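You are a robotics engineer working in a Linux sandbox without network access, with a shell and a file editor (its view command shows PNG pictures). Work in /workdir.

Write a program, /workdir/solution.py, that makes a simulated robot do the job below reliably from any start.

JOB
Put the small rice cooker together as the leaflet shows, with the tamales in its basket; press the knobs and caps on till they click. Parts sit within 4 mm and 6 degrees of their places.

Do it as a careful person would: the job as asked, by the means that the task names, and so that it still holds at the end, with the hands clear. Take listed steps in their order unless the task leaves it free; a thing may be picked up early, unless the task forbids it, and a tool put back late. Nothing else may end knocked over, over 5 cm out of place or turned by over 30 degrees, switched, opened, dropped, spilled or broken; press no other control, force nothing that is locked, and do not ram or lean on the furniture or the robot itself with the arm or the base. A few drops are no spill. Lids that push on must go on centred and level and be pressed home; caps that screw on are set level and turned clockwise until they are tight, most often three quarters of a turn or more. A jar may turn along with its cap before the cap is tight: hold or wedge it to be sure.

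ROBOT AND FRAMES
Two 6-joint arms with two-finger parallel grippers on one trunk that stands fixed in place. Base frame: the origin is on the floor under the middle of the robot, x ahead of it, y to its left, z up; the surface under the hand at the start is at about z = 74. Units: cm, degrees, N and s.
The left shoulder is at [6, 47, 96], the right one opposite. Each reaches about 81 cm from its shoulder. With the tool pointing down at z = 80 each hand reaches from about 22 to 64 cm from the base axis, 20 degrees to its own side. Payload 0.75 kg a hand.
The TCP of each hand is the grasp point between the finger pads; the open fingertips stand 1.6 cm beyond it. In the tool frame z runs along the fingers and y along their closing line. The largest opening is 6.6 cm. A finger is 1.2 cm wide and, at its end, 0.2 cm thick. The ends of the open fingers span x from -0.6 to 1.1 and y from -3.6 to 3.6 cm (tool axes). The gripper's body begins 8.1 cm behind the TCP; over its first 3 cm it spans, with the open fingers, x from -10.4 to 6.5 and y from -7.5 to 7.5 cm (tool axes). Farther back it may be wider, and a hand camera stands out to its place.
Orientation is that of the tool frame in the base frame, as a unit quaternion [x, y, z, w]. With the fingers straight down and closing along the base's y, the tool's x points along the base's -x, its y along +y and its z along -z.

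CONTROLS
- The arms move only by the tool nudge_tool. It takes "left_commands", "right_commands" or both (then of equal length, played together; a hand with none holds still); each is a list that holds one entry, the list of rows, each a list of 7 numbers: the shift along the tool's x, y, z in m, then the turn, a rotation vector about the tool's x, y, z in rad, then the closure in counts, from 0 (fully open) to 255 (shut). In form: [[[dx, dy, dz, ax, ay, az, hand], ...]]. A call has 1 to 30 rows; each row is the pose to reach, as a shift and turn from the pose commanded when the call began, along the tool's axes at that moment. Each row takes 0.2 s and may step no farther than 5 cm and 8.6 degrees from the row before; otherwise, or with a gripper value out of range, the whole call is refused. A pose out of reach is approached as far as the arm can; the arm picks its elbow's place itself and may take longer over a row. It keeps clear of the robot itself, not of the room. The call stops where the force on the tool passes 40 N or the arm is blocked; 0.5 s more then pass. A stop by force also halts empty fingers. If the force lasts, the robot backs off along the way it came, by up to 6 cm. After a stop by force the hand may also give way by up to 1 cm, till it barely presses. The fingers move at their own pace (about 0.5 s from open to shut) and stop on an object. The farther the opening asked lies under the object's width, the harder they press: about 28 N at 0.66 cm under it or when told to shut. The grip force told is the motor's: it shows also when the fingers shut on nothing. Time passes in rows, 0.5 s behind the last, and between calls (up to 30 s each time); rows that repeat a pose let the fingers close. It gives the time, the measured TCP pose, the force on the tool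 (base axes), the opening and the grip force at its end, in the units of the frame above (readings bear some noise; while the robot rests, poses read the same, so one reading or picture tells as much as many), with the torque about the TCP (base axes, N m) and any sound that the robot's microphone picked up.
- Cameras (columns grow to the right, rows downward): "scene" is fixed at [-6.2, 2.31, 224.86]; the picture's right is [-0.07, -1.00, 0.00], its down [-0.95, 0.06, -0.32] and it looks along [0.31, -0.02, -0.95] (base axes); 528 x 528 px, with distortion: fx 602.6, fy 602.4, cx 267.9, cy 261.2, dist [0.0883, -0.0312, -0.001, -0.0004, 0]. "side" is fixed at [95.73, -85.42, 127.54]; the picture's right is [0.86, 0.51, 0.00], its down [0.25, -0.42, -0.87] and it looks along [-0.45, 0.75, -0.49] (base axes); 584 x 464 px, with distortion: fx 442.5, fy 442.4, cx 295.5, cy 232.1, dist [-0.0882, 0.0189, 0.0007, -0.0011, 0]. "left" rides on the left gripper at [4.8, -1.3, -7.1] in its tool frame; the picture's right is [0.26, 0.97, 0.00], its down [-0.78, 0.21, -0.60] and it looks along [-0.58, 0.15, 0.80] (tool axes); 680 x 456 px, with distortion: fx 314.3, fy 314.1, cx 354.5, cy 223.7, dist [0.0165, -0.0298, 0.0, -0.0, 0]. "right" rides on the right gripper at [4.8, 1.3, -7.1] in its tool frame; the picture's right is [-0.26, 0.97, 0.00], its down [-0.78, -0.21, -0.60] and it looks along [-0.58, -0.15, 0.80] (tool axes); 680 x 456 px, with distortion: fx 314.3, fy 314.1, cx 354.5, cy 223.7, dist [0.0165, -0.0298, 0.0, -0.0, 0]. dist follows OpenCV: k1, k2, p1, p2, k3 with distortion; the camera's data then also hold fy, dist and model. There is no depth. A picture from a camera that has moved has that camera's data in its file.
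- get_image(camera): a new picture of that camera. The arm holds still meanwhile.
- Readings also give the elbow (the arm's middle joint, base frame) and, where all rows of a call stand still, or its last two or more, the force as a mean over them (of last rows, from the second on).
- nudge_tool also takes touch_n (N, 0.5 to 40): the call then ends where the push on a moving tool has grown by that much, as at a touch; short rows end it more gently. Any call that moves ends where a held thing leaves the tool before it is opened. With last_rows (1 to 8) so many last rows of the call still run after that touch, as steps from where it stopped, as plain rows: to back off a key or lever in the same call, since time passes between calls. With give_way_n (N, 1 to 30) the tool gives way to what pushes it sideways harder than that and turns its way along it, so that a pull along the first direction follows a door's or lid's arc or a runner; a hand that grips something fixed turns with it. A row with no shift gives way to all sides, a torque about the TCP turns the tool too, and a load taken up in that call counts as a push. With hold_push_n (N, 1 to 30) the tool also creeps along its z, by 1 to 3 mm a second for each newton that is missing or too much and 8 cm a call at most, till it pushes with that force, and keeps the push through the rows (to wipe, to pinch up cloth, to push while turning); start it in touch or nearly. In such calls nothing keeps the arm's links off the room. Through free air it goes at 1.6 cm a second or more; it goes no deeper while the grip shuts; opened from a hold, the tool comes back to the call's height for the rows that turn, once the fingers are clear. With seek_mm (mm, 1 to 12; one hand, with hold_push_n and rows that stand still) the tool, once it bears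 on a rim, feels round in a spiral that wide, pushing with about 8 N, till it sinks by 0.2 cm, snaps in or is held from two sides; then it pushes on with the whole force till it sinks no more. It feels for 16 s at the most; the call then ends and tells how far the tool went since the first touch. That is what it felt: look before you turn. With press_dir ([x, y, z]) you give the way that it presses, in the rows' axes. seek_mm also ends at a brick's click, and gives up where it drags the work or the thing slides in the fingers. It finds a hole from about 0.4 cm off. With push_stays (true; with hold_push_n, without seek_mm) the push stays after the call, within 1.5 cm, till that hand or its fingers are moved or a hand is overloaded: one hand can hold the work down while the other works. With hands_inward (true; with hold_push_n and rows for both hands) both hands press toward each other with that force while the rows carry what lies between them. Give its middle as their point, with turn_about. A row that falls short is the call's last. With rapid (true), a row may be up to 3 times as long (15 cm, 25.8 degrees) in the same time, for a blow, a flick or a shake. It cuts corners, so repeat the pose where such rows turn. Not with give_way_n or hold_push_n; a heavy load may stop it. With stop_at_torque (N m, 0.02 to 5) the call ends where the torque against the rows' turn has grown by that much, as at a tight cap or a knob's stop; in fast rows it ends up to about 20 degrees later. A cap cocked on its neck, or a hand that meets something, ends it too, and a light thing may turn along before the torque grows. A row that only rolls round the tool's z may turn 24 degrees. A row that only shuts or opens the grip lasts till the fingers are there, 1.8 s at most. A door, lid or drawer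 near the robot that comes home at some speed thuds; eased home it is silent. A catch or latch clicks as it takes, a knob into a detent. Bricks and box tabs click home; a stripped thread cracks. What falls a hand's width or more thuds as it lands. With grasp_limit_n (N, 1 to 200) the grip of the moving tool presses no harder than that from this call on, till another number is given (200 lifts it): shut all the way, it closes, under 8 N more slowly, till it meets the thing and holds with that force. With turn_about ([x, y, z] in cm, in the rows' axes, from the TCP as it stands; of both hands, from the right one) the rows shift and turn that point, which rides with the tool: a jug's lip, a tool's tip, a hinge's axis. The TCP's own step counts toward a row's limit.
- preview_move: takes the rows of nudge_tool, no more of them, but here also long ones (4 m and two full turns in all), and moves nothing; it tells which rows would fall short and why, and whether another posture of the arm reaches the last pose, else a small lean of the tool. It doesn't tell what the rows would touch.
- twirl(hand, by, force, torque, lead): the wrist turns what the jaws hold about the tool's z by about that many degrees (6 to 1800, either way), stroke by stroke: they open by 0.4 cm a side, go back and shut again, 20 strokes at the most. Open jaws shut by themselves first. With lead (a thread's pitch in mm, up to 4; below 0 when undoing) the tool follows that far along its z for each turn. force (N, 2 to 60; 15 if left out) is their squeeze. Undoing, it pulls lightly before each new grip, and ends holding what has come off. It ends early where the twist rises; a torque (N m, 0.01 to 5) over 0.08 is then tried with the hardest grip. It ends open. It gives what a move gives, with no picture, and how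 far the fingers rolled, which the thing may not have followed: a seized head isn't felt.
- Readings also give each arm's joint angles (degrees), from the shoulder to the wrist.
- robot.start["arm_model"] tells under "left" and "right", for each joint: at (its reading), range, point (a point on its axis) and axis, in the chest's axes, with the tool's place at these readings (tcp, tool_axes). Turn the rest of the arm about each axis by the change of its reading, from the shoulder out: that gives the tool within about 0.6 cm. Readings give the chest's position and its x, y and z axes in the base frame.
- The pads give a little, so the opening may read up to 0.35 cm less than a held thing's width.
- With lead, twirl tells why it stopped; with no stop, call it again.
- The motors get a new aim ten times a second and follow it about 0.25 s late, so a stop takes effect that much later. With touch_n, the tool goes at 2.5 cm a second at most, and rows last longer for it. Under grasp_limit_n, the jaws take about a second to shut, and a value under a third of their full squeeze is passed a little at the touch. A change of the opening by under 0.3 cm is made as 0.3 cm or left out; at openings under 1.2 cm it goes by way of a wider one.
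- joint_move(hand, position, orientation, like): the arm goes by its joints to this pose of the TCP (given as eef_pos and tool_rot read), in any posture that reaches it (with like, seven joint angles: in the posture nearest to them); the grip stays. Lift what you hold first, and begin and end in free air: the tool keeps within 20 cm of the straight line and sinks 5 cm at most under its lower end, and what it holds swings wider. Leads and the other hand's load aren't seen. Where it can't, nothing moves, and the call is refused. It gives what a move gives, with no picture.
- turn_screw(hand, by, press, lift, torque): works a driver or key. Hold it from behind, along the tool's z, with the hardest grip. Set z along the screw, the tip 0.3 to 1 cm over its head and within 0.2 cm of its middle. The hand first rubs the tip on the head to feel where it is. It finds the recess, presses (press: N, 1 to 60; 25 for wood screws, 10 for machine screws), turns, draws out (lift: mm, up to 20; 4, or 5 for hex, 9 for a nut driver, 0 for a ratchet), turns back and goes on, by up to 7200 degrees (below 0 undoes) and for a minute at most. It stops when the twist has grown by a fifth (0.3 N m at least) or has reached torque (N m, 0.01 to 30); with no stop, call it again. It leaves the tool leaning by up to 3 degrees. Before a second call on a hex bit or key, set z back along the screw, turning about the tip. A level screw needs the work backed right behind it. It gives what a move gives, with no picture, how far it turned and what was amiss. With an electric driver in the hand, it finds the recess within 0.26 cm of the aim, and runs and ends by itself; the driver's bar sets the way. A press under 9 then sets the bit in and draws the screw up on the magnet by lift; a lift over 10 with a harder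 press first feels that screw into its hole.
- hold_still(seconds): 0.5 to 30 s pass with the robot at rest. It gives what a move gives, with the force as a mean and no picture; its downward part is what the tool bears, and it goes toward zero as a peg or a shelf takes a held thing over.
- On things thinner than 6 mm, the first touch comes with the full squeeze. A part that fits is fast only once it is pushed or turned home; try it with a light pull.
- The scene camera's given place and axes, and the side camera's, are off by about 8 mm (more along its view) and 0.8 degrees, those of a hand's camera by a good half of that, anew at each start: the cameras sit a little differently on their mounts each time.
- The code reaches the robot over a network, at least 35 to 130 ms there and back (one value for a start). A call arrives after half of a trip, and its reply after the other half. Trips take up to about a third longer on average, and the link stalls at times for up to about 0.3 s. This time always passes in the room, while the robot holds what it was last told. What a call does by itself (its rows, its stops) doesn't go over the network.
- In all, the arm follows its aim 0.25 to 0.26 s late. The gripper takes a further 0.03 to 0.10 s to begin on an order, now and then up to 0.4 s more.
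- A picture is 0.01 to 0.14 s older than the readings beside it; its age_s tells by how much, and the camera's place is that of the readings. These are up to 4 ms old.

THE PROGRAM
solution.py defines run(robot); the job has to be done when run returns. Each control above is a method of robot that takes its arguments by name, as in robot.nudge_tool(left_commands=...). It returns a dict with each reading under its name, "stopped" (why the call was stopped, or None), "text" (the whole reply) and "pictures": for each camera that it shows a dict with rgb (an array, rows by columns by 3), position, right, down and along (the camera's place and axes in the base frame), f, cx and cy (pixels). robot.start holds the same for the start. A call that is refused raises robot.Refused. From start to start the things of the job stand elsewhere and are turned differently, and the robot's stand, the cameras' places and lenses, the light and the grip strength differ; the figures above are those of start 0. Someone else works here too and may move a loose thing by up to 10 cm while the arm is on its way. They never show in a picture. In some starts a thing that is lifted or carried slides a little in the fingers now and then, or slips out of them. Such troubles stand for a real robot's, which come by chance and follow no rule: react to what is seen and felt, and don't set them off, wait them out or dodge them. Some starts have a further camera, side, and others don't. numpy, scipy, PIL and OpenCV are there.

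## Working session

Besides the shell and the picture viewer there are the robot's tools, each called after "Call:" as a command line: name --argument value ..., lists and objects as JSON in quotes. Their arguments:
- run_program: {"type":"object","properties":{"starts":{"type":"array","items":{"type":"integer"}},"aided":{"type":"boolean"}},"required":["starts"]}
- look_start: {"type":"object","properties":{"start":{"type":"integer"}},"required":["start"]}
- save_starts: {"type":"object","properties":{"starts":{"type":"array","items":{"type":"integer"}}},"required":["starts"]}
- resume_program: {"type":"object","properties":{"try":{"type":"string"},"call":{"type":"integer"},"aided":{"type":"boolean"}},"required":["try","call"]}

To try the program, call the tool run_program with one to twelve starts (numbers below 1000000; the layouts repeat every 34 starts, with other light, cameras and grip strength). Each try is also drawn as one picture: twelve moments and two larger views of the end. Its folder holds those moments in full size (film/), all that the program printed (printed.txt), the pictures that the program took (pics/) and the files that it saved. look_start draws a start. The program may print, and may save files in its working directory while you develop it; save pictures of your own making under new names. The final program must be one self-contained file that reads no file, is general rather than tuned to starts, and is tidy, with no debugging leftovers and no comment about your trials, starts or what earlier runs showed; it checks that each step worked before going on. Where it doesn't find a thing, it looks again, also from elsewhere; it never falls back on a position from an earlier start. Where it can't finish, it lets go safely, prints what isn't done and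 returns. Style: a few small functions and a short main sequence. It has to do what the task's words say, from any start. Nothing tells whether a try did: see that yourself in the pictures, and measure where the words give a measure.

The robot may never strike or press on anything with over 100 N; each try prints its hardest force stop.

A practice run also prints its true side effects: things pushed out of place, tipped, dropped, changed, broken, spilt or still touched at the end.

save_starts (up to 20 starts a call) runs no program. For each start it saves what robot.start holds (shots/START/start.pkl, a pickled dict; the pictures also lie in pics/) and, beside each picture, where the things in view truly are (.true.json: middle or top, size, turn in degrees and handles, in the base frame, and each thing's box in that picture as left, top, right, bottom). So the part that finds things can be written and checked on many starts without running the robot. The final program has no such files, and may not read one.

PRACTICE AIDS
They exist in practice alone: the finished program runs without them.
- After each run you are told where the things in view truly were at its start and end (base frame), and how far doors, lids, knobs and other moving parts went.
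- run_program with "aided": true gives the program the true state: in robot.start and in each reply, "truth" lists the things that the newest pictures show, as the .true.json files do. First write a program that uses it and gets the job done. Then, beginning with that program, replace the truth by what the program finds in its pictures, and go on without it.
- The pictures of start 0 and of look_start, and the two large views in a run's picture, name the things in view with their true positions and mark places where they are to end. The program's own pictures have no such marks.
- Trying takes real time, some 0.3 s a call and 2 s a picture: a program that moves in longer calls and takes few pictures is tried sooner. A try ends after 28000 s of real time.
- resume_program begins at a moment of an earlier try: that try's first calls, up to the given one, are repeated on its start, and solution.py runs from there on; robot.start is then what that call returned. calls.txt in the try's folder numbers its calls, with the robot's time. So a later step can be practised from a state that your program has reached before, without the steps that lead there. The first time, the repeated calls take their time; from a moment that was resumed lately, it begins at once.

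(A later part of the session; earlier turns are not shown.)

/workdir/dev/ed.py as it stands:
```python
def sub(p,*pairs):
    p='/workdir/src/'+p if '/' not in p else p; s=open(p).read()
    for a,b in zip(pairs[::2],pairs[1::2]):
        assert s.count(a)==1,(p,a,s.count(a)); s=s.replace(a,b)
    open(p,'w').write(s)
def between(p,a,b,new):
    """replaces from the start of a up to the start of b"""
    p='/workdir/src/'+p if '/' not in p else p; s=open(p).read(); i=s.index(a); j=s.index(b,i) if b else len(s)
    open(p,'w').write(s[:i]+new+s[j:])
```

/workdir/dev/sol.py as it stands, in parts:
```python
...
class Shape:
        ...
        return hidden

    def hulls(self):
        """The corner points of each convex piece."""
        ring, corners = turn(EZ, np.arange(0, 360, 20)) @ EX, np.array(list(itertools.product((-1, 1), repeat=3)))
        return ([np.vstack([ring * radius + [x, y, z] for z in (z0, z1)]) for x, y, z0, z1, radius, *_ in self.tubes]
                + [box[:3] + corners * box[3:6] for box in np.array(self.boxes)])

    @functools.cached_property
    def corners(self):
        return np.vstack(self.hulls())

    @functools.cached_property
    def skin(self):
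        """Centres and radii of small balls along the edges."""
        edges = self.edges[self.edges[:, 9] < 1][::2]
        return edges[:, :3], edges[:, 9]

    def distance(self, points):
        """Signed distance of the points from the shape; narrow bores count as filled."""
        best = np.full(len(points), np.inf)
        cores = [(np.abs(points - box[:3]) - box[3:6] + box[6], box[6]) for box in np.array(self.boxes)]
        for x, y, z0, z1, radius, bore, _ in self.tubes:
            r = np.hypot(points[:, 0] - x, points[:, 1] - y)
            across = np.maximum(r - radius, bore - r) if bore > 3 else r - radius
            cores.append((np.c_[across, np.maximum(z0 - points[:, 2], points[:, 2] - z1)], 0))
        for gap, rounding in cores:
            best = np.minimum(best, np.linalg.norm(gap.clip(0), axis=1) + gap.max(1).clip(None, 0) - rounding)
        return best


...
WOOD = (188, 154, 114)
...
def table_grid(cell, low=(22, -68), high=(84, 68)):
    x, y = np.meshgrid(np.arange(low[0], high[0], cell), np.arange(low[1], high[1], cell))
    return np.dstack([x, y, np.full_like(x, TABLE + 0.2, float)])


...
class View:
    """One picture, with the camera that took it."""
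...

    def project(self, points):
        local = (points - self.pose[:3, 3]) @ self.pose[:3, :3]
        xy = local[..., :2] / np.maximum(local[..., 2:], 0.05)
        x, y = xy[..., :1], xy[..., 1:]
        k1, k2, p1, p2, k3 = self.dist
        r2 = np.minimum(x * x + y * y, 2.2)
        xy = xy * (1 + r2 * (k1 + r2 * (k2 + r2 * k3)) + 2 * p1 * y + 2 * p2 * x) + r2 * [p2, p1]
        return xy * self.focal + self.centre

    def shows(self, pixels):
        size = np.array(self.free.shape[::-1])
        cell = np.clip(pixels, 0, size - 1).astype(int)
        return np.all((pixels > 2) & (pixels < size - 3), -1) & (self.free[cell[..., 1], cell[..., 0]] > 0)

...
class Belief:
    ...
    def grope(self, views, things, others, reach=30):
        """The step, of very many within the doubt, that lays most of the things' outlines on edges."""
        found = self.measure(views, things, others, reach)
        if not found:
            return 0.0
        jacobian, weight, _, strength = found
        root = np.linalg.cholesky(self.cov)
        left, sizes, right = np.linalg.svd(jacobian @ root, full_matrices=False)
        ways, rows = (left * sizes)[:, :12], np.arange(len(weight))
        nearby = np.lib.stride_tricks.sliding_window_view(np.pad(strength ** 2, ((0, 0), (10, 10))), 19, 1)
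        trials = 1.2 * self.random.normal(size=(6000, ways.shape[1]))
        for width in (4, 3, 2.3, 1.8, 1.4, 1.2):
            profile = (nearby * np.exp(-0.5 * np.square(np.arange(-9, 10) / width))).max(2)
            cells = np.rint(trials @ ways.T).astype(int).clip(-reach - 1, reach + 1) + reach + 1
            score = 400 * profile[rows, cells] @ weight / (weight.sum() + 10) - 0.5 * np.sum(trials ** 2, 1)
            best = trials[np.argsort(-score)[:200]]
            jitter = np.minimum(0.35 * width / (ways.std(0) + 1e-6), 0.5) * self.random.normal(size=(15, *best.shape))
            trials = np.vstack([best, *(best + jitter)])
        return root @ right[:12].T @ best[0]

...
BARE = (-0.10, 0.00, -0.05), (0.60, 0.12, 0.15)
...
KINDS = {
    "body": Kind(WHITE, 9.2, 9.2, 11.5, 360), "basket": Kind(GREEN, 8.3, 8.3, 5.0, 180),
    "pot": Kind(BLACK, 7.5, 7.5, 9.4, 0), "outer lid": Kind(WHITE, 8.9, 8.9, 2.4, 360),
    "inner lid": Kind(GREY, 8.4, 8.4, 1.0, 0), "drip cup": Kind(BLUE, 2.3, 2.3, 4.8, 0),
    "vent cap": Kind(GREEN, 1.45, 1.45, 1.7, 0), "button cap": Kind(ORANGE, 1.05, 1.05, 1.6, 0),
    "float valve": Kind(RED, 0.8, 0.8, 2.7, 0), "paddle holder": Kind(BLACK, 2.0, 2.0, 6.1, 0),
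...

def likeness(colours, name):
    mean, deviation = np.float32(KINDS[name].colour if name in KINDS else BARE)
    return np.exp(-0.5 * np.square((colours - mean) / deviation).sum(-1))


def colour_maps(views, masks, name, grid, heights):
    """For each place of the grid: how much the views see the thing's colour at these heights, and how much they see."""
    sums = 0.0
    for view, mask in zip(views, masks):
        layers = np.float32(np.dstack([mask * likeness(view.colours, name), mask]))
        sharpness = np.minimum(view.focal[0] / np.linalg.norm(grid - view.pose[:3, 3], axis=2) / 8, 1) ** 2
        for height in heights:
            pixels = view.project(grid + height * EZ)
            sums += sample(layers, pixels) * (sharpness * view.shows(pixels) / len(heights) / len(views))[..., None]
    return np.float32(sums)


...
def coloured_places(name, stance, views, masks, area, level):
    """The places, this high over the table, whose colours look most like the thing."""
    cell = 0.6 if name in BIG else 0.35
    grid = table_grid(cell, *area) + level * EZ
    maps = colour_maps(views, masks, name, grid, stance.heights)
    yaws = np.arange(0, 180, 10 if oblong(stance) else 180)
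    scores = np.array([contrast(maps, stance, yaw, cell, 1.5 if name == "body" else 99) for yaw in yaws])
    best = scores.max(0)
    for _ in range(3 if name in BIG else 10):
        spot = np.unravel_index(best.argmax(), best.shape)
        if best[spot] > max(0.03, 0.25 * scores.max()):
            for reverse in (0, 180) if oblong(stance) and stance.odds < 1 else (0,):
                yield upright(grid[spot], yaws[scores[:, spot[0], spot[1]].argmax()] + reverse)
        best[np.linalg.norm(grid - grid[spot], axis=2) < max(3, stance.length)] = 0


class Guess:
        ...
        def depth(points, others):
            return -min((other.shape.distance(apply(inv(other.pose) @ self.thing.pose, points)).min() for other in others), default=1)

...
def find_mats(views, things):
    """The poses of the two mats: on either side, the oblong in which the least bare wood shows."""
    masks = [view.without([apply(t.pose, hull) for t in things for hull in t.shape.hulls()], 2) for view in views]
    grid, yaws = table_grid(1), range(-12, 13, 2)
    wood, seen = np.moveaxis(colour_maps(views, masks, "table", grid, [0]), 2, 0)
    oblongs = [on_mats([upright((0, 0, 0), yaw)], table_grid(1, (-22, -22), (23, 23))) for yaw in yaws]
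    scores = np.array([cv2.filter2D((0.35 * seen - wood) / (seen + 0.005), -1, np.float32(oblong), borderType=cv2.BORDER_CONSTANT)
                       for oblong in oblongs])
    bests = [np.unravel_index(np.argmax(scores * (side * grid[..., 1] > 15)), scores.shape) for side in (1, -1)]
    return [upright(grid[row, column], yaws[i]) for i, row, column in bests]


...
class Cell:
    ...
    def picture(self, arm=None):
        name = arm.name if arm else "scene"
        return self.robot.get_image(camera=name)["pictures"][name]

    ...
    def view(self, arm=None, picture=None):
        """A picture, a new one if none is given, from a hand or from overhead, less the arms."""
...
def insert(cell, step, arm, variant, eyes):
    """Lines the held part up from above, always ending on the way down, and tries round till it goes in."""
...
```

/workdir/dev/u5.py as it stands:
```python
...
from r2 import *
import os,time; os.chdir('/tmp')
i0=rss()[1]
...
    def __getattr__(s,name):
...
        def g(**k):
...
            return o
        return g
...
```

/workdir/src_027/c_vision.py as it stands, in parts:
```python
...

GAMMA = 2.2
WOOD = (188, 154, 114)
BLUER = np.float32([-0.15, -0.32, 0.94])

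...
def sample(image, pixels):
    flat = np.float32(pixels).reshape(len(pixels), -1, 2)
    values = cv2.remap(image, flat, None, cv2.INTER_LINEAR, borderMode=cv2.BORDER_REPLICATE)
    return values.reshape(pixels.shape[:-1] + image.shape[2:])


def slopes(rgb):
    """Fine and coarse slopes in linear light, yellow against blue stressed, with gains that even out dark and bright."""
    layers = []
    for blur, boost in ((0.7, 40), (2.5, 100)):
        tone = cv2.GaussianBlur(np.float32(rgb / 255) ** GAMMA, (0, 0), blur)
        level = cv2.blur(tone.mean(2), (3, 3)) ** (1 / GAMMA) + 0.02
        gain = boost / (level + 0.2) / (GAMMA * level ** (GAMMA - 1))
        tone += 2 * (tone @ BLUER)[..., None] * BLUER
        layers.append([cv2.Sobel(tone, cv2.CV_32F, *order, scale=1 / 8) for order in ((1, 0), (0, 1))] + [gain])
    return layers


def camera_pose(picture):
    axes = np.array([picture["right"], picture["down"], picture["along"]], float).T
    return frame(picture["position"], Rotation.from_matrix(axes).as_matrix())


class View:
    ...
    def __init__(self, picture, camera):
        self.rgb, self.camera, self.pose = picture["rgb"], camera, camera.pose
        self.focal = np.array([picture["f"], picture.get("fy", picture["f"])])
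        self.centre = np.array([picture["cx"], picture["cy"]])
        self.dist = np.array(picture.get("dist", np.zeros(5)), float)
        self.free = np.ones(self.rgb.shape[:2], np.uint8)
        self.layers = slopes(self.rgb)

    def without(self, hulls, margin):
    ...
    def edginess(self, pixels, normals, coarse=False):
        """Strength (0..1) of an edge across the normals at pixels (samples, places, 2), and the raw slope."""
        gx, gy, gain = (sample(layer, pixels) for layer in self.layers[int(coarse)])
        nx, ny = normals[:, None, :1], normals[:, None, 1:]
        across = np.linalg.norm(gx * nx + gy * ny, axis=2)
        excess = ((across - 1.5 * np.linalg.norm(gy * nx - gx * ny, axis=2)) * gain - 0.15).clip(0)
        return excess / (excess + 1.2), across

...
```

```bash
cd /workdir; sed -n 361,700p src/i_job.py; cat build.py dev/m1.py
```

```text
    """Takes the held part to a place on the table."""
    cell.travel(arm, arm.solve(tool_goal(arm, target, HOVER)))
    with contextlib.suppress(Trouble):
        examine(cell, arm, [cell.view(arm)])
    put_down(cell, arm, target)


def drag(cell, arm, target):
    """Slides the body, which is too heavy to be carried, toward the target as far as it follows."""
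    body, start, opening = arm.held, arm.held.pose, arm.opening
    way = twist_between(start, target) * [1, 1, 0, 0, 0, 1]
    with contextlib.suppress(Trouble):
        for share in np.linspace(0, 1, int(np.linalg.norm(way * [1, 1, 0, 0, 0, 9]) / 2.5) + 2)[1:]:
            goal = tool_goal(arm, twisted(start, share * way), 0.2)
            arm.move(goal, 0.25)
            note("drag", round(share, 2), arm.lag(goal), arm.reading("contact_force"), arm.opening)  # DBG
            if np.linalg.norm(arm.lag(goal)) > 2.5 or abs(arm.opening - opening) > 0.35:
                break
    cell.put(body, twisted(start, twist_between(start, body.pose) * [1, 1, 0, 0, 0, 1]))
    cell.lost.add(body)
    let_go(arm)


def free_hand(cell, arm):
    """Puts down what the hand holds, as a last resort right below it, and backs out from among the things."""
    part, arm.snags = arm.held, arm.snags + 1
    arm.set_fingers(0 if part else max(arm.opening, 1))
    if holding(arm) and arm.snags < 4:
        grasp = np.array([arm.grasp, inv(part.pose) @ arm.tool.pose])
        rest = min(cell.rests(part), default=part.pose, key=lambda rest: grasp_costs(
            arm, part.name, rest, grasp, HOVER, cell.others(part)).clip(0, 50).sum())
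        if cell.clearance(arm, arm.q[None])[0] < 0.5:
            arm.move(shifted(arm.tool.pose, 3 * EZ))
        carry(cell, arm, rest)
    elif holding(arm):
        with contextlib.suppress(Trouble):
            while lowest(part.name, part.pose) > TABLE + 0.2 and arm.reading("contact_force")[2] < 9:
                arm.move(shifted(arm.tool.pose, -0.7 * EZ))
    elif not part and cell.clearance(arm, arm.q[None])[0] < 1:
        with contextlib.suppress(Trouble):
            arm.move(arm.tool.pose @ frame(-BACK_OFF * EZ))
    if arm.held:
        below = part.step and misfit(part, seat(cell.things, part.step))[0] < 2
        part.parent, part.local = None, seat(cell.things, part.step) if below else upright((*part.pose[:2, 3], TABLE))
        cell.attach(part, cell.named(part.step.base)[0] if below else None, spread(0.3, 3))
        cell.lost.add(part)
        let_go(arm)


def recover(cell):
    """After trouble: frees the hands and finds what was lost sight of, on the cooker or on the table."""
    for arm in cell.arms:
        free_hand(cell, arm)
    for thing in sorted(cell.lost, key=lambda thing: (thing.name != "body", thing.name)):
        if not ((thing.parent or thing.name == "body") and thing in cell.things and see_again(cell, thing)):
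            cell.search(thing)
            if thing.step and thing.pose[2, 3] > TABLE + 3 and misfit(thing, seat(cell.things, thing.step))[0] < 9:
                cell.attach(thing, cell.named(thing.step.base)[0], spread(0.2, 1.5))


def views_of_cooker(cell):
    for arm in cell.arms:
        watch(cell, arm)
    views = [cell.view(arm) for arm in cell.arms]
    cell.refresh(views)
    return views


def see_again(cell, thing):
    """Looks from both sides for the body, or a part on it, near where it is believed to be."""
    views = views_of_cooker(cell)
    cell.belief.doubt(thing, spread(0.7, 4), 1)
    share = cell.track(views, thing, np.outer(range(8, 49, 8), (1, -1)).ravel().tolist() if KINDS[thing.name].period else ())
    check("inspect", cell, thing, share, views)  # DBG
    if share > (FAIR if thing.parent else SURE):
        cell.lost.discard(thing)
    return thing not in cell.lost


# ---------------------------------------------------------------- what to do next

# A part and its move, how far to lift it first, and whether it is engaged in its seat already.
Errand = namedtuple("Errand", "part move lift engaged")
AWKWARD = 9.0


def lift_of(part):
    return part.step.clear + 1 if part.parent else 4.5 if part.name == "paddle" else 2.0


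def awkwardness(pose):
    """How badly the body stands for the arms; up to 1 will do."""
    x, y = pose[..., 0, 3], pose[..., 1, 3]
    askew = wrap(heading(pose[..., :3, 0]) + 90 - 2 * y - 8 * np.sign(y))
    return np.max([(np.hypot(x - 6, 47 - np.abs(y)) - 57) / 9.5, (48 - x) / 12, np.abs(y) / 14, np.abs(askew) / 60], 0)


def finished(pose):
    """The big pieces of the finished cooker in this pose."""
    return [Thing("body", pose)] + [Thing(step.name, pose @ ideal(step)) for step in STEPS if step.name in BIG]


def strands(cell, pose, crowded=False):
    """Whether the finished cooker, in this pose, would keep the arms from a part that they could take up else."""
    def cost(part, things):
        gone = ["body", *itertools.takewhile(part.name.__ne__, (step.name for step in STEPS))]
        crowd = [thing for thing in cell.others(part) if crowded and thing.name not in gone]
        return np.min(first_costs(cell.arms, part, lift_of(part), things + crowd))

    return any(cost(part, finished(pose)) > 4 > cost(part, []) for part in loose_parts(cell)
               if np.linalg.norm(part.pose[:3, 3] - pose[:3, 3]) < 24)


def clear_away(cell, part, rests, ghosts=()):
    """An errand that takes the part to one of the rests, an early one rather, or None."""
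    others, targets = cell.others(part), [(rest, 0.003 * i) for i, rest in enumerate(rests)]
    first = first_costs(cell.arms, part, lift_of(part), others)
    move = best_move(cell.arms, part.name, grasps(part.name)[0], first, targets, HOVER, [*others, *ghosts])
    return Errand(part, move._replace(final=False), lift_of(part), False) if move.cost < AWKWARD else None


def stroke(cell, body, way, others):
    """An errand that drags the body as far through these poses as one grasp allows, or None."""
    (holds, dislike), errand = grasps("body"), None
    worst = np.array(first_costs(cell.arms, body, 1, others))
    for pose in way[1:]:
        for arm, costs in zip(cell.arms, worst):
            ok = costs < 3
            costs[ok] = np.maximum(costs[ok], dislike[ok] + grasp_costs(arm, "body", pose, holds[ok], 1, others))
        if worst.min() < 3:
            side, i = np.unravel_index(worst.argmin(), worst.shape)
            errand = Errand(body, Move(worst.min(), cell.arms[side], holds[i], pose, False), 0, False)
    return errand


def stands(cell, body, others):
    """Better poses for the body, best first, each with the things that are in the way of sliding it there."""
    steps = np.mgrid[-7:8, -7:8, -11:12].reshape(3, -1).T
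    poses = upright(body.pose[:3, 3] + steps * [1.5, 1.5, 0], heading(body.pose[:3, 0]) + 15 * steps[:, 2])
    ways = (np.rint(np.linspace(0, steps, 12)).astype(int) - steps[0]) @ [15 * 23, 23, 1]
    (points, radii), foot = body.shape.skin, body.shape.corners[body.shape.corners[:, 2] < 1]
    rooms = np.array([np.concatenate([gaps(apply(batch, points), radii, [thing], 0) for batch in np.split(poses, 15)])
                      for thing in others])
    blocks = rooms[:, ways].min(1) < np.minimum(rooms[:, ways[0]] - 0.1, 1.2)
    troubles = [9 if thing.name in FIXTURES or np.min(first_costs(cell.arms, thing, lift_of(thing), cell.others(thing))) > 6
                else 0.3 + 0.3 * (thing.name in (*BIG, *TOP_HEAVY)) for thing in others]
    mats = on_mats(cell.mats, apply(poses, foot)).sum(1)
    costs = (awkwardness(poses) + troubles @ blocks + 0.15 * (mats[ways].max(0) - mats[ways[0]]) - 0.1 * rooms.min(0).clip(1.2)
             + np.linalg.norm(steps * [0.03, 0.03, 0.02], axis=1))
    good = (awkwardness(poses) < max(awkwardness(body.pose) - 0.2, 0.88)) & steps.any(1)
    costs = np.where(good & (apply(poses, foot)[..., 0].min(1) > cell.bounds[0, 0] - 3), costs, 9).reshape(-1, 23)
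    good = (costs < 5) & (costs <= np.sort(costs)[:, 2:3])
    return [(poses[i], list(itertools.compress(others, blocks[:, i]))) for i in sorted(np.flatnonzero(good), key=costs.item)]


def bring_round(cell):
    """An errand toward standing the empty body better, if it is too far, faces away or shuts a part off; else None."""
    body = cell.named("body")[0]
    if body.placings > 11 or any(thing.parent for thing in cell.things if thing.name in BIG):
        return None
    if awkwardness(body.pose) < 1 and not strands(cell, body.pose):
        return None
    others, body.placings = [thing for thing in cell.things if not thing.rides_on(body)], body.placings + 1
    for pose, blockers in stands(cell, body, others):
        if awkwardness(pose) > 1 or not (strands(cell, pose) or strands(cell, pose, True)):
            way = [twisted(body.pose, share * twist_between(body.pose, pose)) for share in np.linspace(0, 1, 9)]
            ghosts = [Thing("body", stop) for stop in way[1:-1]] + finished(pose)
            errand = stroke(cell, body, way, [thing for thing in others if thing not in blockers])
            if errand and blockers:
                errand = clear_away(cell, blockers[0], cell.rests(blockers[0], blockers[0].pose[:2, 3], ghosts), ghosts)
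            if errand:
                note("stand", pose[:2, 3], heading(pose[:3, 0]).round(), [thing.name for thing in blockers])  # DBG
                return errand
    body.placings = np.inf


def onward(cell, step, part, things, rests):
    """The next errand for a part on its way to its seat."""
    goal = seat(cell.things, step)
    engaged = bool(part.parent) and part.name in WATCHED and np.all(misfit(part, goal) < (1, 0.3, 8, 20))
    lift = lift_of(part) if not engaged else 0.8 if part.name == "tamale" else 0.2
    targets = [(goal @ pose, cost) for pose, cost in variants(step)
               if not engaged or angle((goal @ pose)[:3, 0], part.pose[:3, 0]) < 25]
    move = plan(cell.arms, part, lift, targets, 0.5 if engaged else step.clear + HOVER, things, [] if engaged else rests)
    return Errand(part, move, lift, engaged)


def make_room(cell, step, errand):
    """An errand that takes a loose thing out of the way of this one, if that helps; else this one."""
    part, places = errand.part, np.array([errand.part.pose[:3, 3], seat(cell.things, step)[:3, 3], (cell.bounds[0, 0] + 4, 0, TABLE)])
    near = sorted((thing.shape.distance(apply(inv(thing.pose), places)).min(), i, thing)
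                  for i, thing in enumerate(loose_parts(cell)) if thing is not part)
    for *_, blocker in near[:6]:
        things = [thing for thing in cell.others(part) if thing is not blocker]
        freed = onward(cell, step, part, things, cell.rests(part)[:60])
        if freed.move.cost < min(AWKWARD, errand.move.cost - 2):
            arm, grasp = freed.move.arm, freed.move.grasp[None]
            rests = [rest for rest in cell.rests(blocker, blocker.pose[:2, 3]) if sum(
                grasp_costs(arm, part.name, pose, grasp, rise, [Thing(blocker.name, rest)])[0]
                for pose, rise in ((part.pose, freed.lift), (freed.move.target, HOVER))) < freed.move.cost + 0.2]
            if first := clear_away(cell, blocker, rests):
                return first
    return errand


def next_errand(cell, step):
    """What to take up next, and where to put it, to get on with the step."""
    parts = [part for part in cell.things if part.step is step] or [part for part in cell.named(step.name) if not part.step]
    for name, found in (("body", cell.named("body")), (step.name, parts)):
        if not found:
            cell.lost = {Thing(name, upright((50, 0, TABLE)))}
            raise Trouble(f"the {name} has not been seen yet")
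    if errand := bring_round(cell):
        return errand
    errands = [onward(cell, step, part, cell.others(part), []) for part in parts]
    errand = min(errands, key=lambda errand: errand.move.cost)
    if errand.move.cost > 3 and not errand.engaged:
        errands = [onward(cell, step, part, cell.others(part), cell.rests(part)) for part in parts]
        errand = min(errands, key=lambda errand: errand.move.cost)
    errand = make_room(cell, step, errand) if errand.move.cost > AWKWARD and not errand.engaged else errand
    if errand.move.arm is None:
        cell.lost.add(errand.part)
        errand.part.placings += 2
        raise Trouble(f"no arm can take the {step.name} to its place")
    return errand


def suited_target(cell, arm, targets, rise):
    """Of the (pose, cost) targets, the one that suits the way in which the held part has come to sit in the fingers."""
    part = arm.held
    move = best_move([arm], part.name, (inv(part.pose) @ arm.tool.pose)[None], [np.zeros(1)], targets, rise, cell.others(part))
    if move.arm is None:
        raise Trouble(f"the {part.name} is held the wrong way")
    return move.target


def topple(cell, arm):
    """Lets a tamale that was taken up standing on its narrow side go aslant, so that it comes to lie flat."""
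    arm.move(shifted(arm.tool.pose, 2 * EZ))
    rolls = [frame(2.7 * EZ, turn(EX, roll)) @ frame(-1.14 * EZ) for roll in (52, -52)]
    targets = [(rest @ roll, 0.003 * i) for i, rest in enumerate(cell.rests(arm.held)[:300]) for roll in rolls]
    part, target = arm.held, suited_target(cell, arm, targets, HOVER)
    carry(cell, arm, target)
    cell.lost.add(part)


def advance(cell, step):
    """Runs one errand toward getting the step done."""
    part, move, lift, engaged = next_errand(cell, step)
    part.step, variant = step if move.final else part.step, inv(seat(cell.things, step)) @ move.target
    note("plan", part.name, move.arm.name, round(move.cost, 2), move.final or (move.target[:2, 3].round(), heading(move.target[:3, 0]).round()), "engaged" * int(engaged), "tilt", angle(move.grasp[:3, 2], -EZ).round(), "lean", angle(variant[:3, 2], EZ).round(), variant[2, 3].round(1), move.grasp[0, 3].round(1), "roll", np.degrees(np.arcsin(move.grasp[2, 1])).round())  # DBG
    part.failures.append(move)
    reach_for(cell, part, move)
    grip(cell, part, move)
    if part.name == "body":
        drag(cell, move.arm, move.target)
    elif part.name == "tamale" and move.arm.opening < 2.5:
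        topple(cell, move.arm)
    else:
        lift_up(cell, move.arm, lift)
        if move.final and part.name == "paddle" and not engaged:
            targets = [(seat(cell.things, step) @ pose, cost) for pose, cost in variants(step)]
            variant = inv(seat(cell.things, step)) @ suited_target(cell, move.arm, targets, step.clear + HOVER)
        place(cell, step, move.arm, variant, engaged) if move.final else carry(cell, move.arm, move.target)
    part.failures.pop()


def seated(cell):
    return {part.step: part for part in cell.things if part.step and part.parent and part not in cell.lost}


def pending(cell):
    """The steps that are still to do. A part that is nearly right is corrected a few times, unless it is covered."""
    done = seated(cell)
    top = max((i for i, step in enumerate(STEPS) if step in done and step.name in (*BIG, "lid knob")), default=0)

    def good(part):
        laden = any(other.parent is part for other in cell.things)
        allowed = 0.55 + 0.08 * part.placings + laden * (0.25 if part.name == "outer lid" else 0.7)
        return fault(cell.things, part, 2.8 if part.name in TURNABLE else 6) <= (2.5 if part.placings > 4 else allowed)

    return [step for i, step in enumerate(STEPS) if step not in done or i >= top and not good(done[step])]


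def review(cell):
    """Looks the finished cooker over from both sides. Tells which steps have come undone."""
    with contextlib.suppress(Trouble):
        views = views_of_cooker(cell)
        for part in seated(cell).values():
            shares = [share for share, amount in (view.support(part, cell.things, 2.5) for view in views) if amount > 25]
            if max(shares, default=1) < FAIR:
                cell.lost.add(part)
    return pending(cell)


def assemble(cell):
    """Works through the steps, with as many errands and fresh attempts as each takes."""
    attempts, troubled = Counter(), False
    while steps := pending(cell) or review(cell):
        attempts[steps[0]] += 1
        if attempts[steps[0]] > 24:
            raise Trouble(f"the {steps[0].name} could not be put in its place")
        try:
            recover(cell) if troubled or cell.lost else advance(cell, steps[0])
            troubled = False
            checkpoint(cell)  # DBG
        except Trouble as trouble:
            note("TROUBLE", trouble)  # DBG
            troubled = True


def stand_clear(cell, arm):
    """Leaves nothing in the hand, and takes it away from the things."""
    for _ in range(5):
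        with contextlib.suppress(Trouble):
            free_hand(cell, arm)
            return cell.withdraw(arm)


def report(cell):
    done = seated(cell)
    undone = [step.name for step in STEPS
              if step not in done or done[step].placings > 4 and fault(cell.things, done[step]) > 1]
    print(f"Not done, or not well in place: {', '.join(undone)}." if undone else "The rice cooker is put together.")


def run(robot):
    cell = Cell(robot)
    cell = resumed(cell)  # DBG
    try:
        cell.survey()
        checkpoint(cell)  # DBG
        assemble(cell)
    except Exception as error:
        print(f"Giving up: {error}")
        traceback.print_exc(file=__import__("sys").stdout)  # DBG
    for arm in cell.arms:
        stand_clear(cell, arm)
    report(cell)
"""build.py [extra dev files...] -> solution.py ; -m writes dev/sol.py (module for offline use) ; no dev files = final (DBG lines stripped)"""
import sys,glob
args=sys.argv[1:]; out='/workdir/solution.py'
if args and args[0]=='-m': out='/workdir/dev/sol.py'; args=args[1:]
files=sorted(glob.glob('/workdir/src/*.py'))+['/workdir/dev/'+a for a in args]
text='\n\n'.join(open(f).read().rstrip('\n')+'\n' for f in files)
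if not args:
    lines=text.split('\n'); text='\n'.join(l for l in lines if not l.endswith('# DBG'))
compile(text,out,'exec'); open(out,'w').write(text)
def resumed(cell):
    if RESUME: cell,_=restore(RESUME,cell.robot); Cell.survey=lambda s:None
    return cell
real_run=run
def run(robot):
    r=Rec(robot); STATE['robot']=r
    if RESUME: Cell.__init__=lambda s,robot:setattr(s,'robot',robot)
    try: real_run(r); r.get_image(camera='scene')
    except Exception: traceback.print_exc(file=__import__('sys').stdout)
    r.save(); print('\n'*2500)
RESUME=None
_next=next_errand; _recover=recover
def limited(f):
    def g(cell,*a):
        if len(cell.robot.log)>1150: raise RuntimeError('call limit')
        return f(cell,*a)
    return g
next_errand=limited(_next); recover=limited(_recover)
STOP=0
if STOP:
    all_pending=pending
    def pending(cell): return [s for s in all_pending(cell) if STEPS.index(s)<STOP]
```

```bash
cd /workdir; cat dev/u5.py dev/u4.py dev/dbg.py dev/rec.py dev/s2.py dev/s3.py dev/ed.py; free -m; ls dev/sv | head -50
```

```text
"""peak memory of a replay"""
from r2 import *
import os,time; os.chdir('/tmp')
i0=rss()[1]
raw=pickle.load(open('/workdir/runs/%s/log.pkl'%sys.argv[1],'rb'))
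class Lazy(Replay):
    def __getattr__(s,name):
        f=Replay.__getattr__(s,name)
        def g(**k):
            o=dict(f(**k))
            if o.get('pictures'): o['pictures']={c:{**p,'rgb':cv2.imdecode(p['rgb'],1)} for c,p in o['pictures'].items()}
            return o
        return g
clear(); base=rss()[1]-i0
r=Lazy(raw); sol.STATE['robot']=r; sol.check=lambda *a:None; sol.note=lambda *a:None; T=[time.time()]
def ck(cell): print(r.i,[x-base for x in rss()],round(time.time()-T[0]),end='; ',flush=True); clear(); T[0]=time.time()
sol.checkpoint=ck
c=Cell(r); c.survey(); ck(c)
for x in c.things: print(x.name,x.pose[:3,3],end='; ')
if len(sys.argv)>2: assemble(c)
"""replay up to a call: u4.py run ck until"""
from r2 import *
import os; os.chdir('/tmp')
run,ck,until=sys.argv[1],sys.argv[2],int(sys.argv[3])
c,r,log=replay(run,ck)
class Done(Exception): pass
N=sol.note
def note(*a):
    N(*a)
    if r.i>=until: raise Done
sol.note=note
try: assemble(c)
except Done: pass
NAMES={'small cooker body':'body','small inner pot':'pot','steamer basket':'basket','rice paddle':'paddle'}
STATE={'robot':None,'n':0,'truth':[]}
def note(*a):
    r=STATE['robot']; print('[%d]'%(len(r.log)-1+STATE.get('base',0) if r else 0),*a)
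def dbg_draw(view,things,focus):
    im=view.rgb[:,:,::-1].copy(); im[view.free==0]=im[view.free==0]//4*3+np.uint8([40,0,0])
    for t in things:
        _,px,n,w=view.outline(t,things)
        for p,ww in zip(px,w): cv2.circle(im,tuple(np.int32(p*16)),12,(255,0,255) if t is focus else (0,255,255),-1,cv2.LINE_AA,4)
    return im[::-1,::-1]
def true_of(thing):
    L=STATE['robot'].log; c=apply(thing.pose,(0,0,KINDS[thing.name].height/2 if thing.name!='inner lid' else 2.6))
    for n,k,o,t in L[::-1]:
        m=[x for x in o.get('truth') or [] if NAMES.get(x['name'],x['name'])==thing.name]
        if m:
            x=min(m,key=lambda x:np.linalg.norm(c-x['centre'])); p=np.array(x['centre'])
            if thing.name=='body': p=p+turn(EZ,x['yaw'])@[.15,2.7,0]
            return p,c,x
    return None,c,None
def check(tag,cell,part,share,views,step=None):
    p,c,x=true_of(part); s=''
    if step:
        L=inv(seat(cell.things,step))@part.pose; _,_,t,y=misfit(part,seat(cell.things,step)); s+=' off %s t%.1f y%.1f'%(L[:3,3],t,y)
    if p is not None and (views or tag=='final'):
        ref=cell.named(step.base if step else 'body')[0]; pb,cb,xb=true_of(ref)
        if pb is not None: s+=' | err %s T%.0f'%(((c-cb)-(p-pb))@cell.named('body')[0].pose[:3,:3],x['tilt'])+(' dy%.0f'%wrap(heading(part.pose[:3,0])-x['yaw']-heading(cell.named('body')[0].pose[:3,0])+true_of(cell.named('body')[0])[2]['yaw'],180) if KINDS[part.name].period else '')+(' z%.1f'%(x['foot_top_z'][0]-xb['foot_top_z'][0]) if step else '')
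    if part.parent and not isinstance(part.parent,Thing):
        w=twist_between(frame(PAD),part.parent.local); s+=' hand %s %s'%(w[:3],np.degrees(w[3:]).round(1))
    note(tag,part.name,'%.2f'%share+('/%.2f'%tint(views,part,cell.things) if views else ''),s)
    if views:
        STATE['n']=len(STATE['robot'].log)-1+STATE.get('base',0)
        cv2.imwrite('d%03d_%s.jpg'%(STATE['n'],tag),np.hstack([dbg_draw(v,cell.things,part) for v in views if v.rgb.shape[0]==456]))
def checkpoint(cell,extra=None):
    name=str(len(cell.robot.log)-1+STATE.get('base',0)); r=cell.robot; cell.robot=None; keep=[a.reply for a in cell.arms]
    for a in cell.arms: a.robot=None; a.reply={k:v for k,v in a.reply.items() if k!='pictures'}
    import io
    class P(pickle.Pickler):
        def persistent_id(s,o):
            if isinstance(o,type) and o.__name__ in('Cell','Arm','Joints','Node','Thing','Belief'): return ('c',o.__name__)
            if isinstance(o,Step): return ('t',STEPS.index(o))
            if isinstance(o,type) and o.__name__=='Move': return ('c','Move')
            if isinstance(o,Shape): return ('s',[k for k,v in SHAPES.items() if v is o][0])
    with open('ck_%s.pkl'%name,'wb') as f: P(f).dump((cell,len(r.log)-1+STATE.get('base',0),extra))
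    cell.robot=r
    for a in cell.arms: a.robot=r
    note('checkpoint',name,'t=%.0f'%max(a.reply['t'] for a in cell.arms))
def restore(path,robot):
    class U(pickle.Unpickler):
        def persistent_load(s,i): return globals()[i[1]] if i[0]=='c' else STEPS[i[1]] if i[0]=='t' else SHAPES[i[1]]
    cell,STATE['base'],extra=U(open(path,'rb')).load(); cell.robot=robot
    for a in cell.arms: a.robot=robot
    return cell,extra
import pickle, time, traceback
np.set_printoptions(precision=2,suppress=True,linewidth=200)
class Rec:
    def __init__(s,robot):
        s.r=robot; s.start=robot.start; s.Refused=robot.Refused; s.log=[('start',{},robot.start,None)]; s.tag=None
    def __getattr__(s,name):
        def f(**k):
            o=getattr(s.r,name)(**k); s.log.append((name,k,dict(o),s.tag)); return o
        return f
    def save(s):
        for n,k,o,t in s.log:
            if n!='start' and o.get('pictures'):
                o['pictures']={c:{**p,'rgb':cv2.imencode('.png',p['rgb'])[1]} for c,p in o['pictures'].items()}
        pickle.dump(s.log,open('log.pkl','wb'))
def load_log(path):
    log=pickle.load(open(path,'rb'))
    for n,k,o,t in log:
        if n!='start' and o.get('pictures'):
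            for p in o['pictures'].values(): p['rgb']=cv2.imdecode(p['rgb'],1)
    return log
"""replays surveys and caches the calibrated views: s2.py runglob"""
from r2 import *
import os
class Done(Exception): pass
def cache(run):
    out='/workdir/dev/sv/%s.pkl'%run
    if os.path.exists(out): return
    log=load_log('/workdir/runs/%s/log.pkl'%run); r=Replay(log); sol.STATE['robot']=r; sol.note=lambda *a:None
    c=Cell(r); D=c.discover; got={}
    def disc(name,views,*a,**k):
        if name=='leaflet': got['v']=views; raise Done
        return D(name,views,*a,**k)
    c.discover=disc
    try: c.survey()
    except Done: pass
    V=[(cv2.imencode('.png',v.rgb)[1],cv2.imencode('.png',v.free)[1],v.pose,v.focal,v.centre,v.dist) for v in got['v']]
    T=[]
    for n,k,o,t in log[:r.i+1]:
        for x in o.get('truth') or []:
            if not any(y['name']==x['name'] and np.linalg.norm(np.subtract(x['centre'],y['centre']))<1 for y in T): T.append(x)
    pickle.dump((V,[(t.name,t.pose) for t in c.things],T),open(out,'wb')); print(run,r.i,len(T),flush=True)
def load(run):
    V,B,T=pickle.load(open('/workdir/dev/sv/%s.pkl'%run,'rb')); views=[]
    for rgb,free,pose,f,cc,dist in V:
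        v=View(dict(rgb=cv2.imdecode(rgb,1),f=f[0],fy=f[1],cx=cc[0],cy=cc[1],dist=dist),Node(pose)); v.free=cv2.imdecode(free,0); views.append(v)
    return views,[Thing(n,p) for n,p in B],truth_things([x for x in T if NAMES.get(x['name'],x['name']) in SHAPES])
RUNS=lambda g='*':sorted(os.path.basename(f)[:-4] for f in glob.glob('/workdir/dev/sv/%s.pkl'%g))
if __name__=='__main__':
    os.makedirs('/workdir/dev/sv',exist_ok=True)
    for g in sys.argv[1:]:
        for d in sorted(glob.glob('/workdir/runs/'+g)):
            try: cache(os.path.basename(d))
            except Exception as e: print(d,'failed',repr(e))
"""features of true and false finds over the cached surveys"""
from s2 import *
def feats(views,t,others):
    mid=t.pose[:3,3]+EZ; vs=sorted((v for v in views if v.shows(v.project(mid))),key=lambda v:np.linalg.norm(v.pose[:3,3]-mid)/v.focal[0])[:5]
    A=[]
    for v in vs:
        pts,px,n,w=v.outline(t,others); k=w==1
        if k.sum()>3:
            d=np.maximum(0.3*v.focal[0]/np.linalg.norm(pts[k]-v.pose[:3,3],axis=1),2.5)[:,None]; col=KINDS[t.name].colour
            L=[np.exp(-.5*np.square((sample(v.colours,px[k]+s*d*n[k])-col[0])/col[1]).sum(-1)) for s in(-1,1)]
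            A.append(np.c_[L[0],L[1]])
    A=np.vstack(A) if A else np.zeros((1,2))
    return [agreement(vs,t,others),A[:,0].mean(),A[:,1].mean(),max([agreement([v],t,others) for v in vs],default=0),len(A)]
def one(run):
    views,things,T=load(run); out=[]
    off=[t for t in things if t.name=='body'][0].pose[:3,3]-[t for t in T if t.name=='body'][0].pose[:3,3]
    def rec(name,t,s):
        c=apply(t.pose,EZ*KINDS[name].height/2); e=min([np.linalg.norm(c-off-x.raw['centre']-(turn(EZ,x.raw['yaw'])@[.15,2.7,0])*(name=='body')) for x in T if x.name==name],default=0)
        out.append((run,name,e,s,*feats(views,t,things),t.pose[2,2],*c))
    for t in things: rec(t.name,t,0)
    t,s=find('leaflet',views,things,((64,-36),(86,50)),True); things.append(t)
    for name in (*KINDS,'tamale','tamale'):
        if name not in BIG and name!='leaflet':
            t,s=find(name,views,things)
            if t: rec(name,t,s)
            if s>.25: things.append(t)
    for name in KINDS:
        if name not in FIXTURES:
            t,s=find(name,views,things)
            if t: rec(name,t,s); out[-1]=(run,name,99,*out[-1][3:])
    return out
if __name__=='__main__':
    k=int(sys.argv[1]); R=[]
    for run in RUNS()[k::2]: R+=one(run)
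    pickle.dump(R,open('/tmp/feat%d.pkl'%k,'wb'))
def sub(p,*pairs):
    p='/workdir/src/'+p if '/' not in p else p; s=open(p).read()
    for a,b in zip(pairs[::2],pairs[1::2]):
        assert s.count(a)==1,(p,a,s.count(a)); s=s.replace(a,b)
    open(p,'w').write(s)
def between(p,a,b,new):
    """replaces from the start of a up to the start of b"""
    p='/workdir/src/'+p if '/' not in p else p; s=open(p).read(); i=s.index(a); j=s.index(b,i) if b else len(s)
    open(p,'w').write(s[:i]+new+s[j:])
               total        used        free      shared  buff/cache   available
Mem:            3984         377        2907          13         966        3607
Swap:              0           0           0
012_start0.pkl
012_start1.pkl
012_start18.pkl
012_start5.pkl
012_start8.pkl
012_start9.pkl
013_start11.pkl
013_start18.pkl
013_start19.pkl
013_start21.pkl
013_start23.pkl
013_start29.pkl
013_start30.pkl
013_start33.pkl
013_start5.pkl
013_start9.pkl
014_start39.pkl
014_start43.pkl
014_start52.pkl
014_start53.pkl
014_start55.pkl
014_start57.pkl
search_027_start221.pk
```

```bash
cd /workdir; cp -r src src_030; cd dev; cat > /tmp/e1.py <<'E'
import sys; sys.path.insert(0,'/workdir/dev')
from ed import *
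between('c_vision.py','def slopes(rgb):','def camera_pose','''def slopes(rgb, blur, boost, stride):
    """Slopes in linear light, yellow against blue stressed, and a gain that evens out dark and bright."""
    tone = cv2.GaussianBlur((np.float32(rgb) / 255) ** GAMMA, (0, 0), blur)
    level = cv2.blur(tone.mean(2), (3, 3))[::stride, ::stride] ** (1 / GAMMA) + 0.02
    tone += 2 * (tone @ BLUER)[..., None] * BLUER
    layers = [np.int16(cv2.Sobel(tone, cv2.CV_32F, *order, scale=UNITS / 8)[::stride, ::stride]) for order in ((1, 0), (0, 1))]
    return [*layers, boost / UNITS / (level + 0.2) / (GAMMA * level ** (GAMMA - 1))]


''')
sub('c_vision.py','GAMMA = 2.2\n','GAMMA = 2.2\nUNITS = 16384  # layers are kept as whole multiples of its inverse, to save memory\n',
'        self.layers = slopes(self.rgb)\n','        self.fine, self.coarse = slopes(self.rgb, 0.7, 40, 1), slopes(self.rgb, 2.5, 100, 2)\n',
'''        gx, gy, gain = (sample(layer, pixels) for layer in self.layers[int(coarse)])
''','''        gx, gy, gain = (sample(layer, pixels / (1 + coarse)) for layer in (self.coarse if coarse else self.fine))
''')
E
python /tmp/e1.py; grep -n "layers\|\.colours" ../src/*.py
```

```text
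../src/c_vision.py:4:UNITS = 16384  # layers are kept as whole multiples of its inverse, to save memory
../src/c_vision.py:25:    layers = [np.int16(cv2.Sobel(tone, cv2.CV_32F, *order, scale=UNITS / 8)[::stride, ::stride]) for order in ((1, 0), (0, 1))]
../src/c_vision.py:26:    return [*layers, boost / UNITS / (level + 0.2) / (GAMMA * level ** (GAMMA - 1))]
../src/f_find.py:3:# mean and deviation of lightness, redness and blueness (see View.colours)
../src/f_find.py:64:        layers = np.float32(np.dstack([mask * likeness(view.colours, name), mask]))
../src/f_find.py:68:            sums += sample(layers, pixels) * (sharpness * view.shows(pixels) / len(heights) / len(views))[..., None]
../src/f_find.py:175:            inside.extend(likeness(sample(view.colours, (pixels - depth[:, None] * normals)[weight == 1]), thing.name))
```

```bash
cd /workdir/dev; cat > /tmp/e2.py <<'E'
import sys; sys.path.insert(0,'/workdir/dev')
from ed import *
between('c_vision.py','''    @functools.cached_property
    def colours''','    def project','''    @functools.cached_property
    def wood(self):
        """The colour of the bare table in this picture."""
        pixels = self.project(table_grid(1.5).reshape(-1, 3))
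        seen = np.float32(sample(self.rgb, np.vstack([pixels[self.shows(pixels)], self.centre])))
        seen = seen[(seen[:, 2] < 0.78 * seen[:, 0]) & (seen[:, 0] > seen[:, 1]) & (seen[:, 0] > 60)]
        return np.float32(np.median(np.vstack([seen, WOOD]), 0))

    def likeness(self, colour, pixels=None):
        """How much the pixels, or all of them, look like a colour: lightness, redness and blueness as log ratios to the wood's."""
        rgb, (mean, deviation) = self.rgb if pixels is None else sample(self.rgb, pixels), np.float32(colour)
        tones = np.log((rgb + np.float32(8)) / (self.wood + 8)) @ np.float32([[1 / 3, 1, 0], [1 / 3, -1, -1], [1 / 3, 0, 1]])
        return np.exp(-0.5 * np.square((tones - mean) / deviation).sum(-1))

''')
between('f_find.py','def likeness','def colour_maps','')
sub('f_find.py','(see View.colours)','(see View.likeness)',
'def colour_maps(views, masks, name, grid, heights):','def colour_maps(views, masks, colour, grid, heights):',
"how much the views see the thing's colour at","how much the views see the colour at",
'mask * likeness(view.colours, name)','mask * view.likeness(colour)',
'maps = colour_maps(views, masks, name, grid, stance.heights)','maps = colour_maps(views, masks, KINDS[name].colour, grid, stance.heights)',
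'colour_maps(views, masks, "table", grid, [0])','colour_maps(views, masks, BARE, grid, [0])',
'likeness(sample(view.colours, (pixels - depth[:, None] * normals)[weight == 1]), thing.name)','view.likeness(KINDS[thing.name].colour, (pixels - depth[:, None] * normals)[weight == 1])')
sub('d_belief.py','''            cells = np.rint(trials @ ways.T).astype(int).clip(-reach - 1, reach + 1) + reach + 1
            score = 400 * profile[rows, cells] @ weight / (weight.sum() + 10) - 0.5 * np.sum(trials ** 2, 1)
''','''            cells = (np.rint(batch @ ways.T).astype(int).clip(-reach - 1, reach + 1) for batch in np.split(trials, 40))
            score = np.concatenate([profile[rows, cell + reach + 1] @ weight for cell in cells])
            score = 400 * score / (weight.sum() + 10) - 0.5 * np.sum(trials ** 2, 1)
''')
E
python /tmp/e2.py; cd ..; cp dev/sol.py /tmp/sol_old.py; cd dev; cat r2.py; export OMP_NUM_THREADS=1; time python u5.py 030_start231 > /tmp/old231.txt; cd ..; python build.py -m rec.py dbg.py; cd dev; time python u5.py 030_start231 > /tmp/new231.txt; cat /tmp/old231.txt; echo; cat /tmp/new231.txt
```

```text
"""replays from a checkpoint with the logged replies: r2.py run ck ; hooks can be set"""
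from p5 import *
def replay(run,ck,until=10**9,hook=None):
    log=load_log('/workdir/runs/%s/log.pkl'%run); r=Replay(log); r.i=int(ck); r.log=log[:r.i+1]; sol.STATE['robot']=r
    c=restore('/workdir/runs/%s/ck_%s.pkl'%(run,ck),r)[0]; sol.STATE['base']=0; sol.checkpoint=lambda *a:None
    return c,r,log
def truth_at(log,k):
    T={}
    for n,kk,o,t in log[:k+1]:
        now={}
        for x in o.get('truth') or []: now.setdefault(x['name'],[]).append(x)
        T.update(now)
    return truth_things([x for v in T.values() for x in v if NAMES.get(x['name'],x['name']) in SHAPES])
37 [522, 446] 34; leaflet [73.34 29.74 74.26]; body [55.33  3.27 73.78]; basket [ 59.91 -18.88  74.22]; pot [60.49 27.46 74.25]; outer lid [45.02 40.78 74.12]; inner lid [ 47.93 -45.8   74.27]; drip cup [ 41.89 -23.15  74.25]; vent cap [ 74.85 -42.85  73.83]; button cap [65.1  38.01 74.03]; float valve [67.21 45.23 74.11]; paddle holder [ 45.8  -14.41  74.25]; lid knob [63.42 56.34 73.79]; paddle [ 61.34 -43.46  74.7 ]; timer knob [35.73 34.59 75.27]; tamale [36.57 25.46 74.2 ]; paddle socket [ 65.39 -39.09  74.28]; valve socket [58.28 46.02 74.19]; tamale [43.26 23.83 74.17]; tamale [35.02  9.58 73.77]; 
37 [262, 214] 34; leaflet [73.34 29.75 74.26]; body [55.33  3.27 73.78]; basket [ 59.91 -18.87  74.22]; pot [60.49 27.47 74.25]; outer lid [45.02 40.79 74.12]; inner lid [ 47.94 -45.79  74.27]; drip cup [ 41.89 -23.14  74.25]; vent cap [ 74.86 -42.84  73.83]; button cap [65.09 38.01 74.03]; float valve [67.2  45.24 74.11]; paddle holder [ 45.81 -14.4   74.25]; lid knob [63.41 56.35 73.79]; paddle [ 61.35 -43.45  74.69]; timer knob [37.52 34.97 75.33]; tamale [36.56 25.46 74.21]; paddle socket [ 65.4  -39.08  74.29]; valve socket [58.27 46.03 74.19]; tamale [43.25 23.84 74.17]; tamale [35.02  9.59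 73.76]; 
real	0m35.214s
user	0m33.484s
sys	0m1.075s

real	0m34.656s
user	0m33.707s
sys	0m0.583s
```

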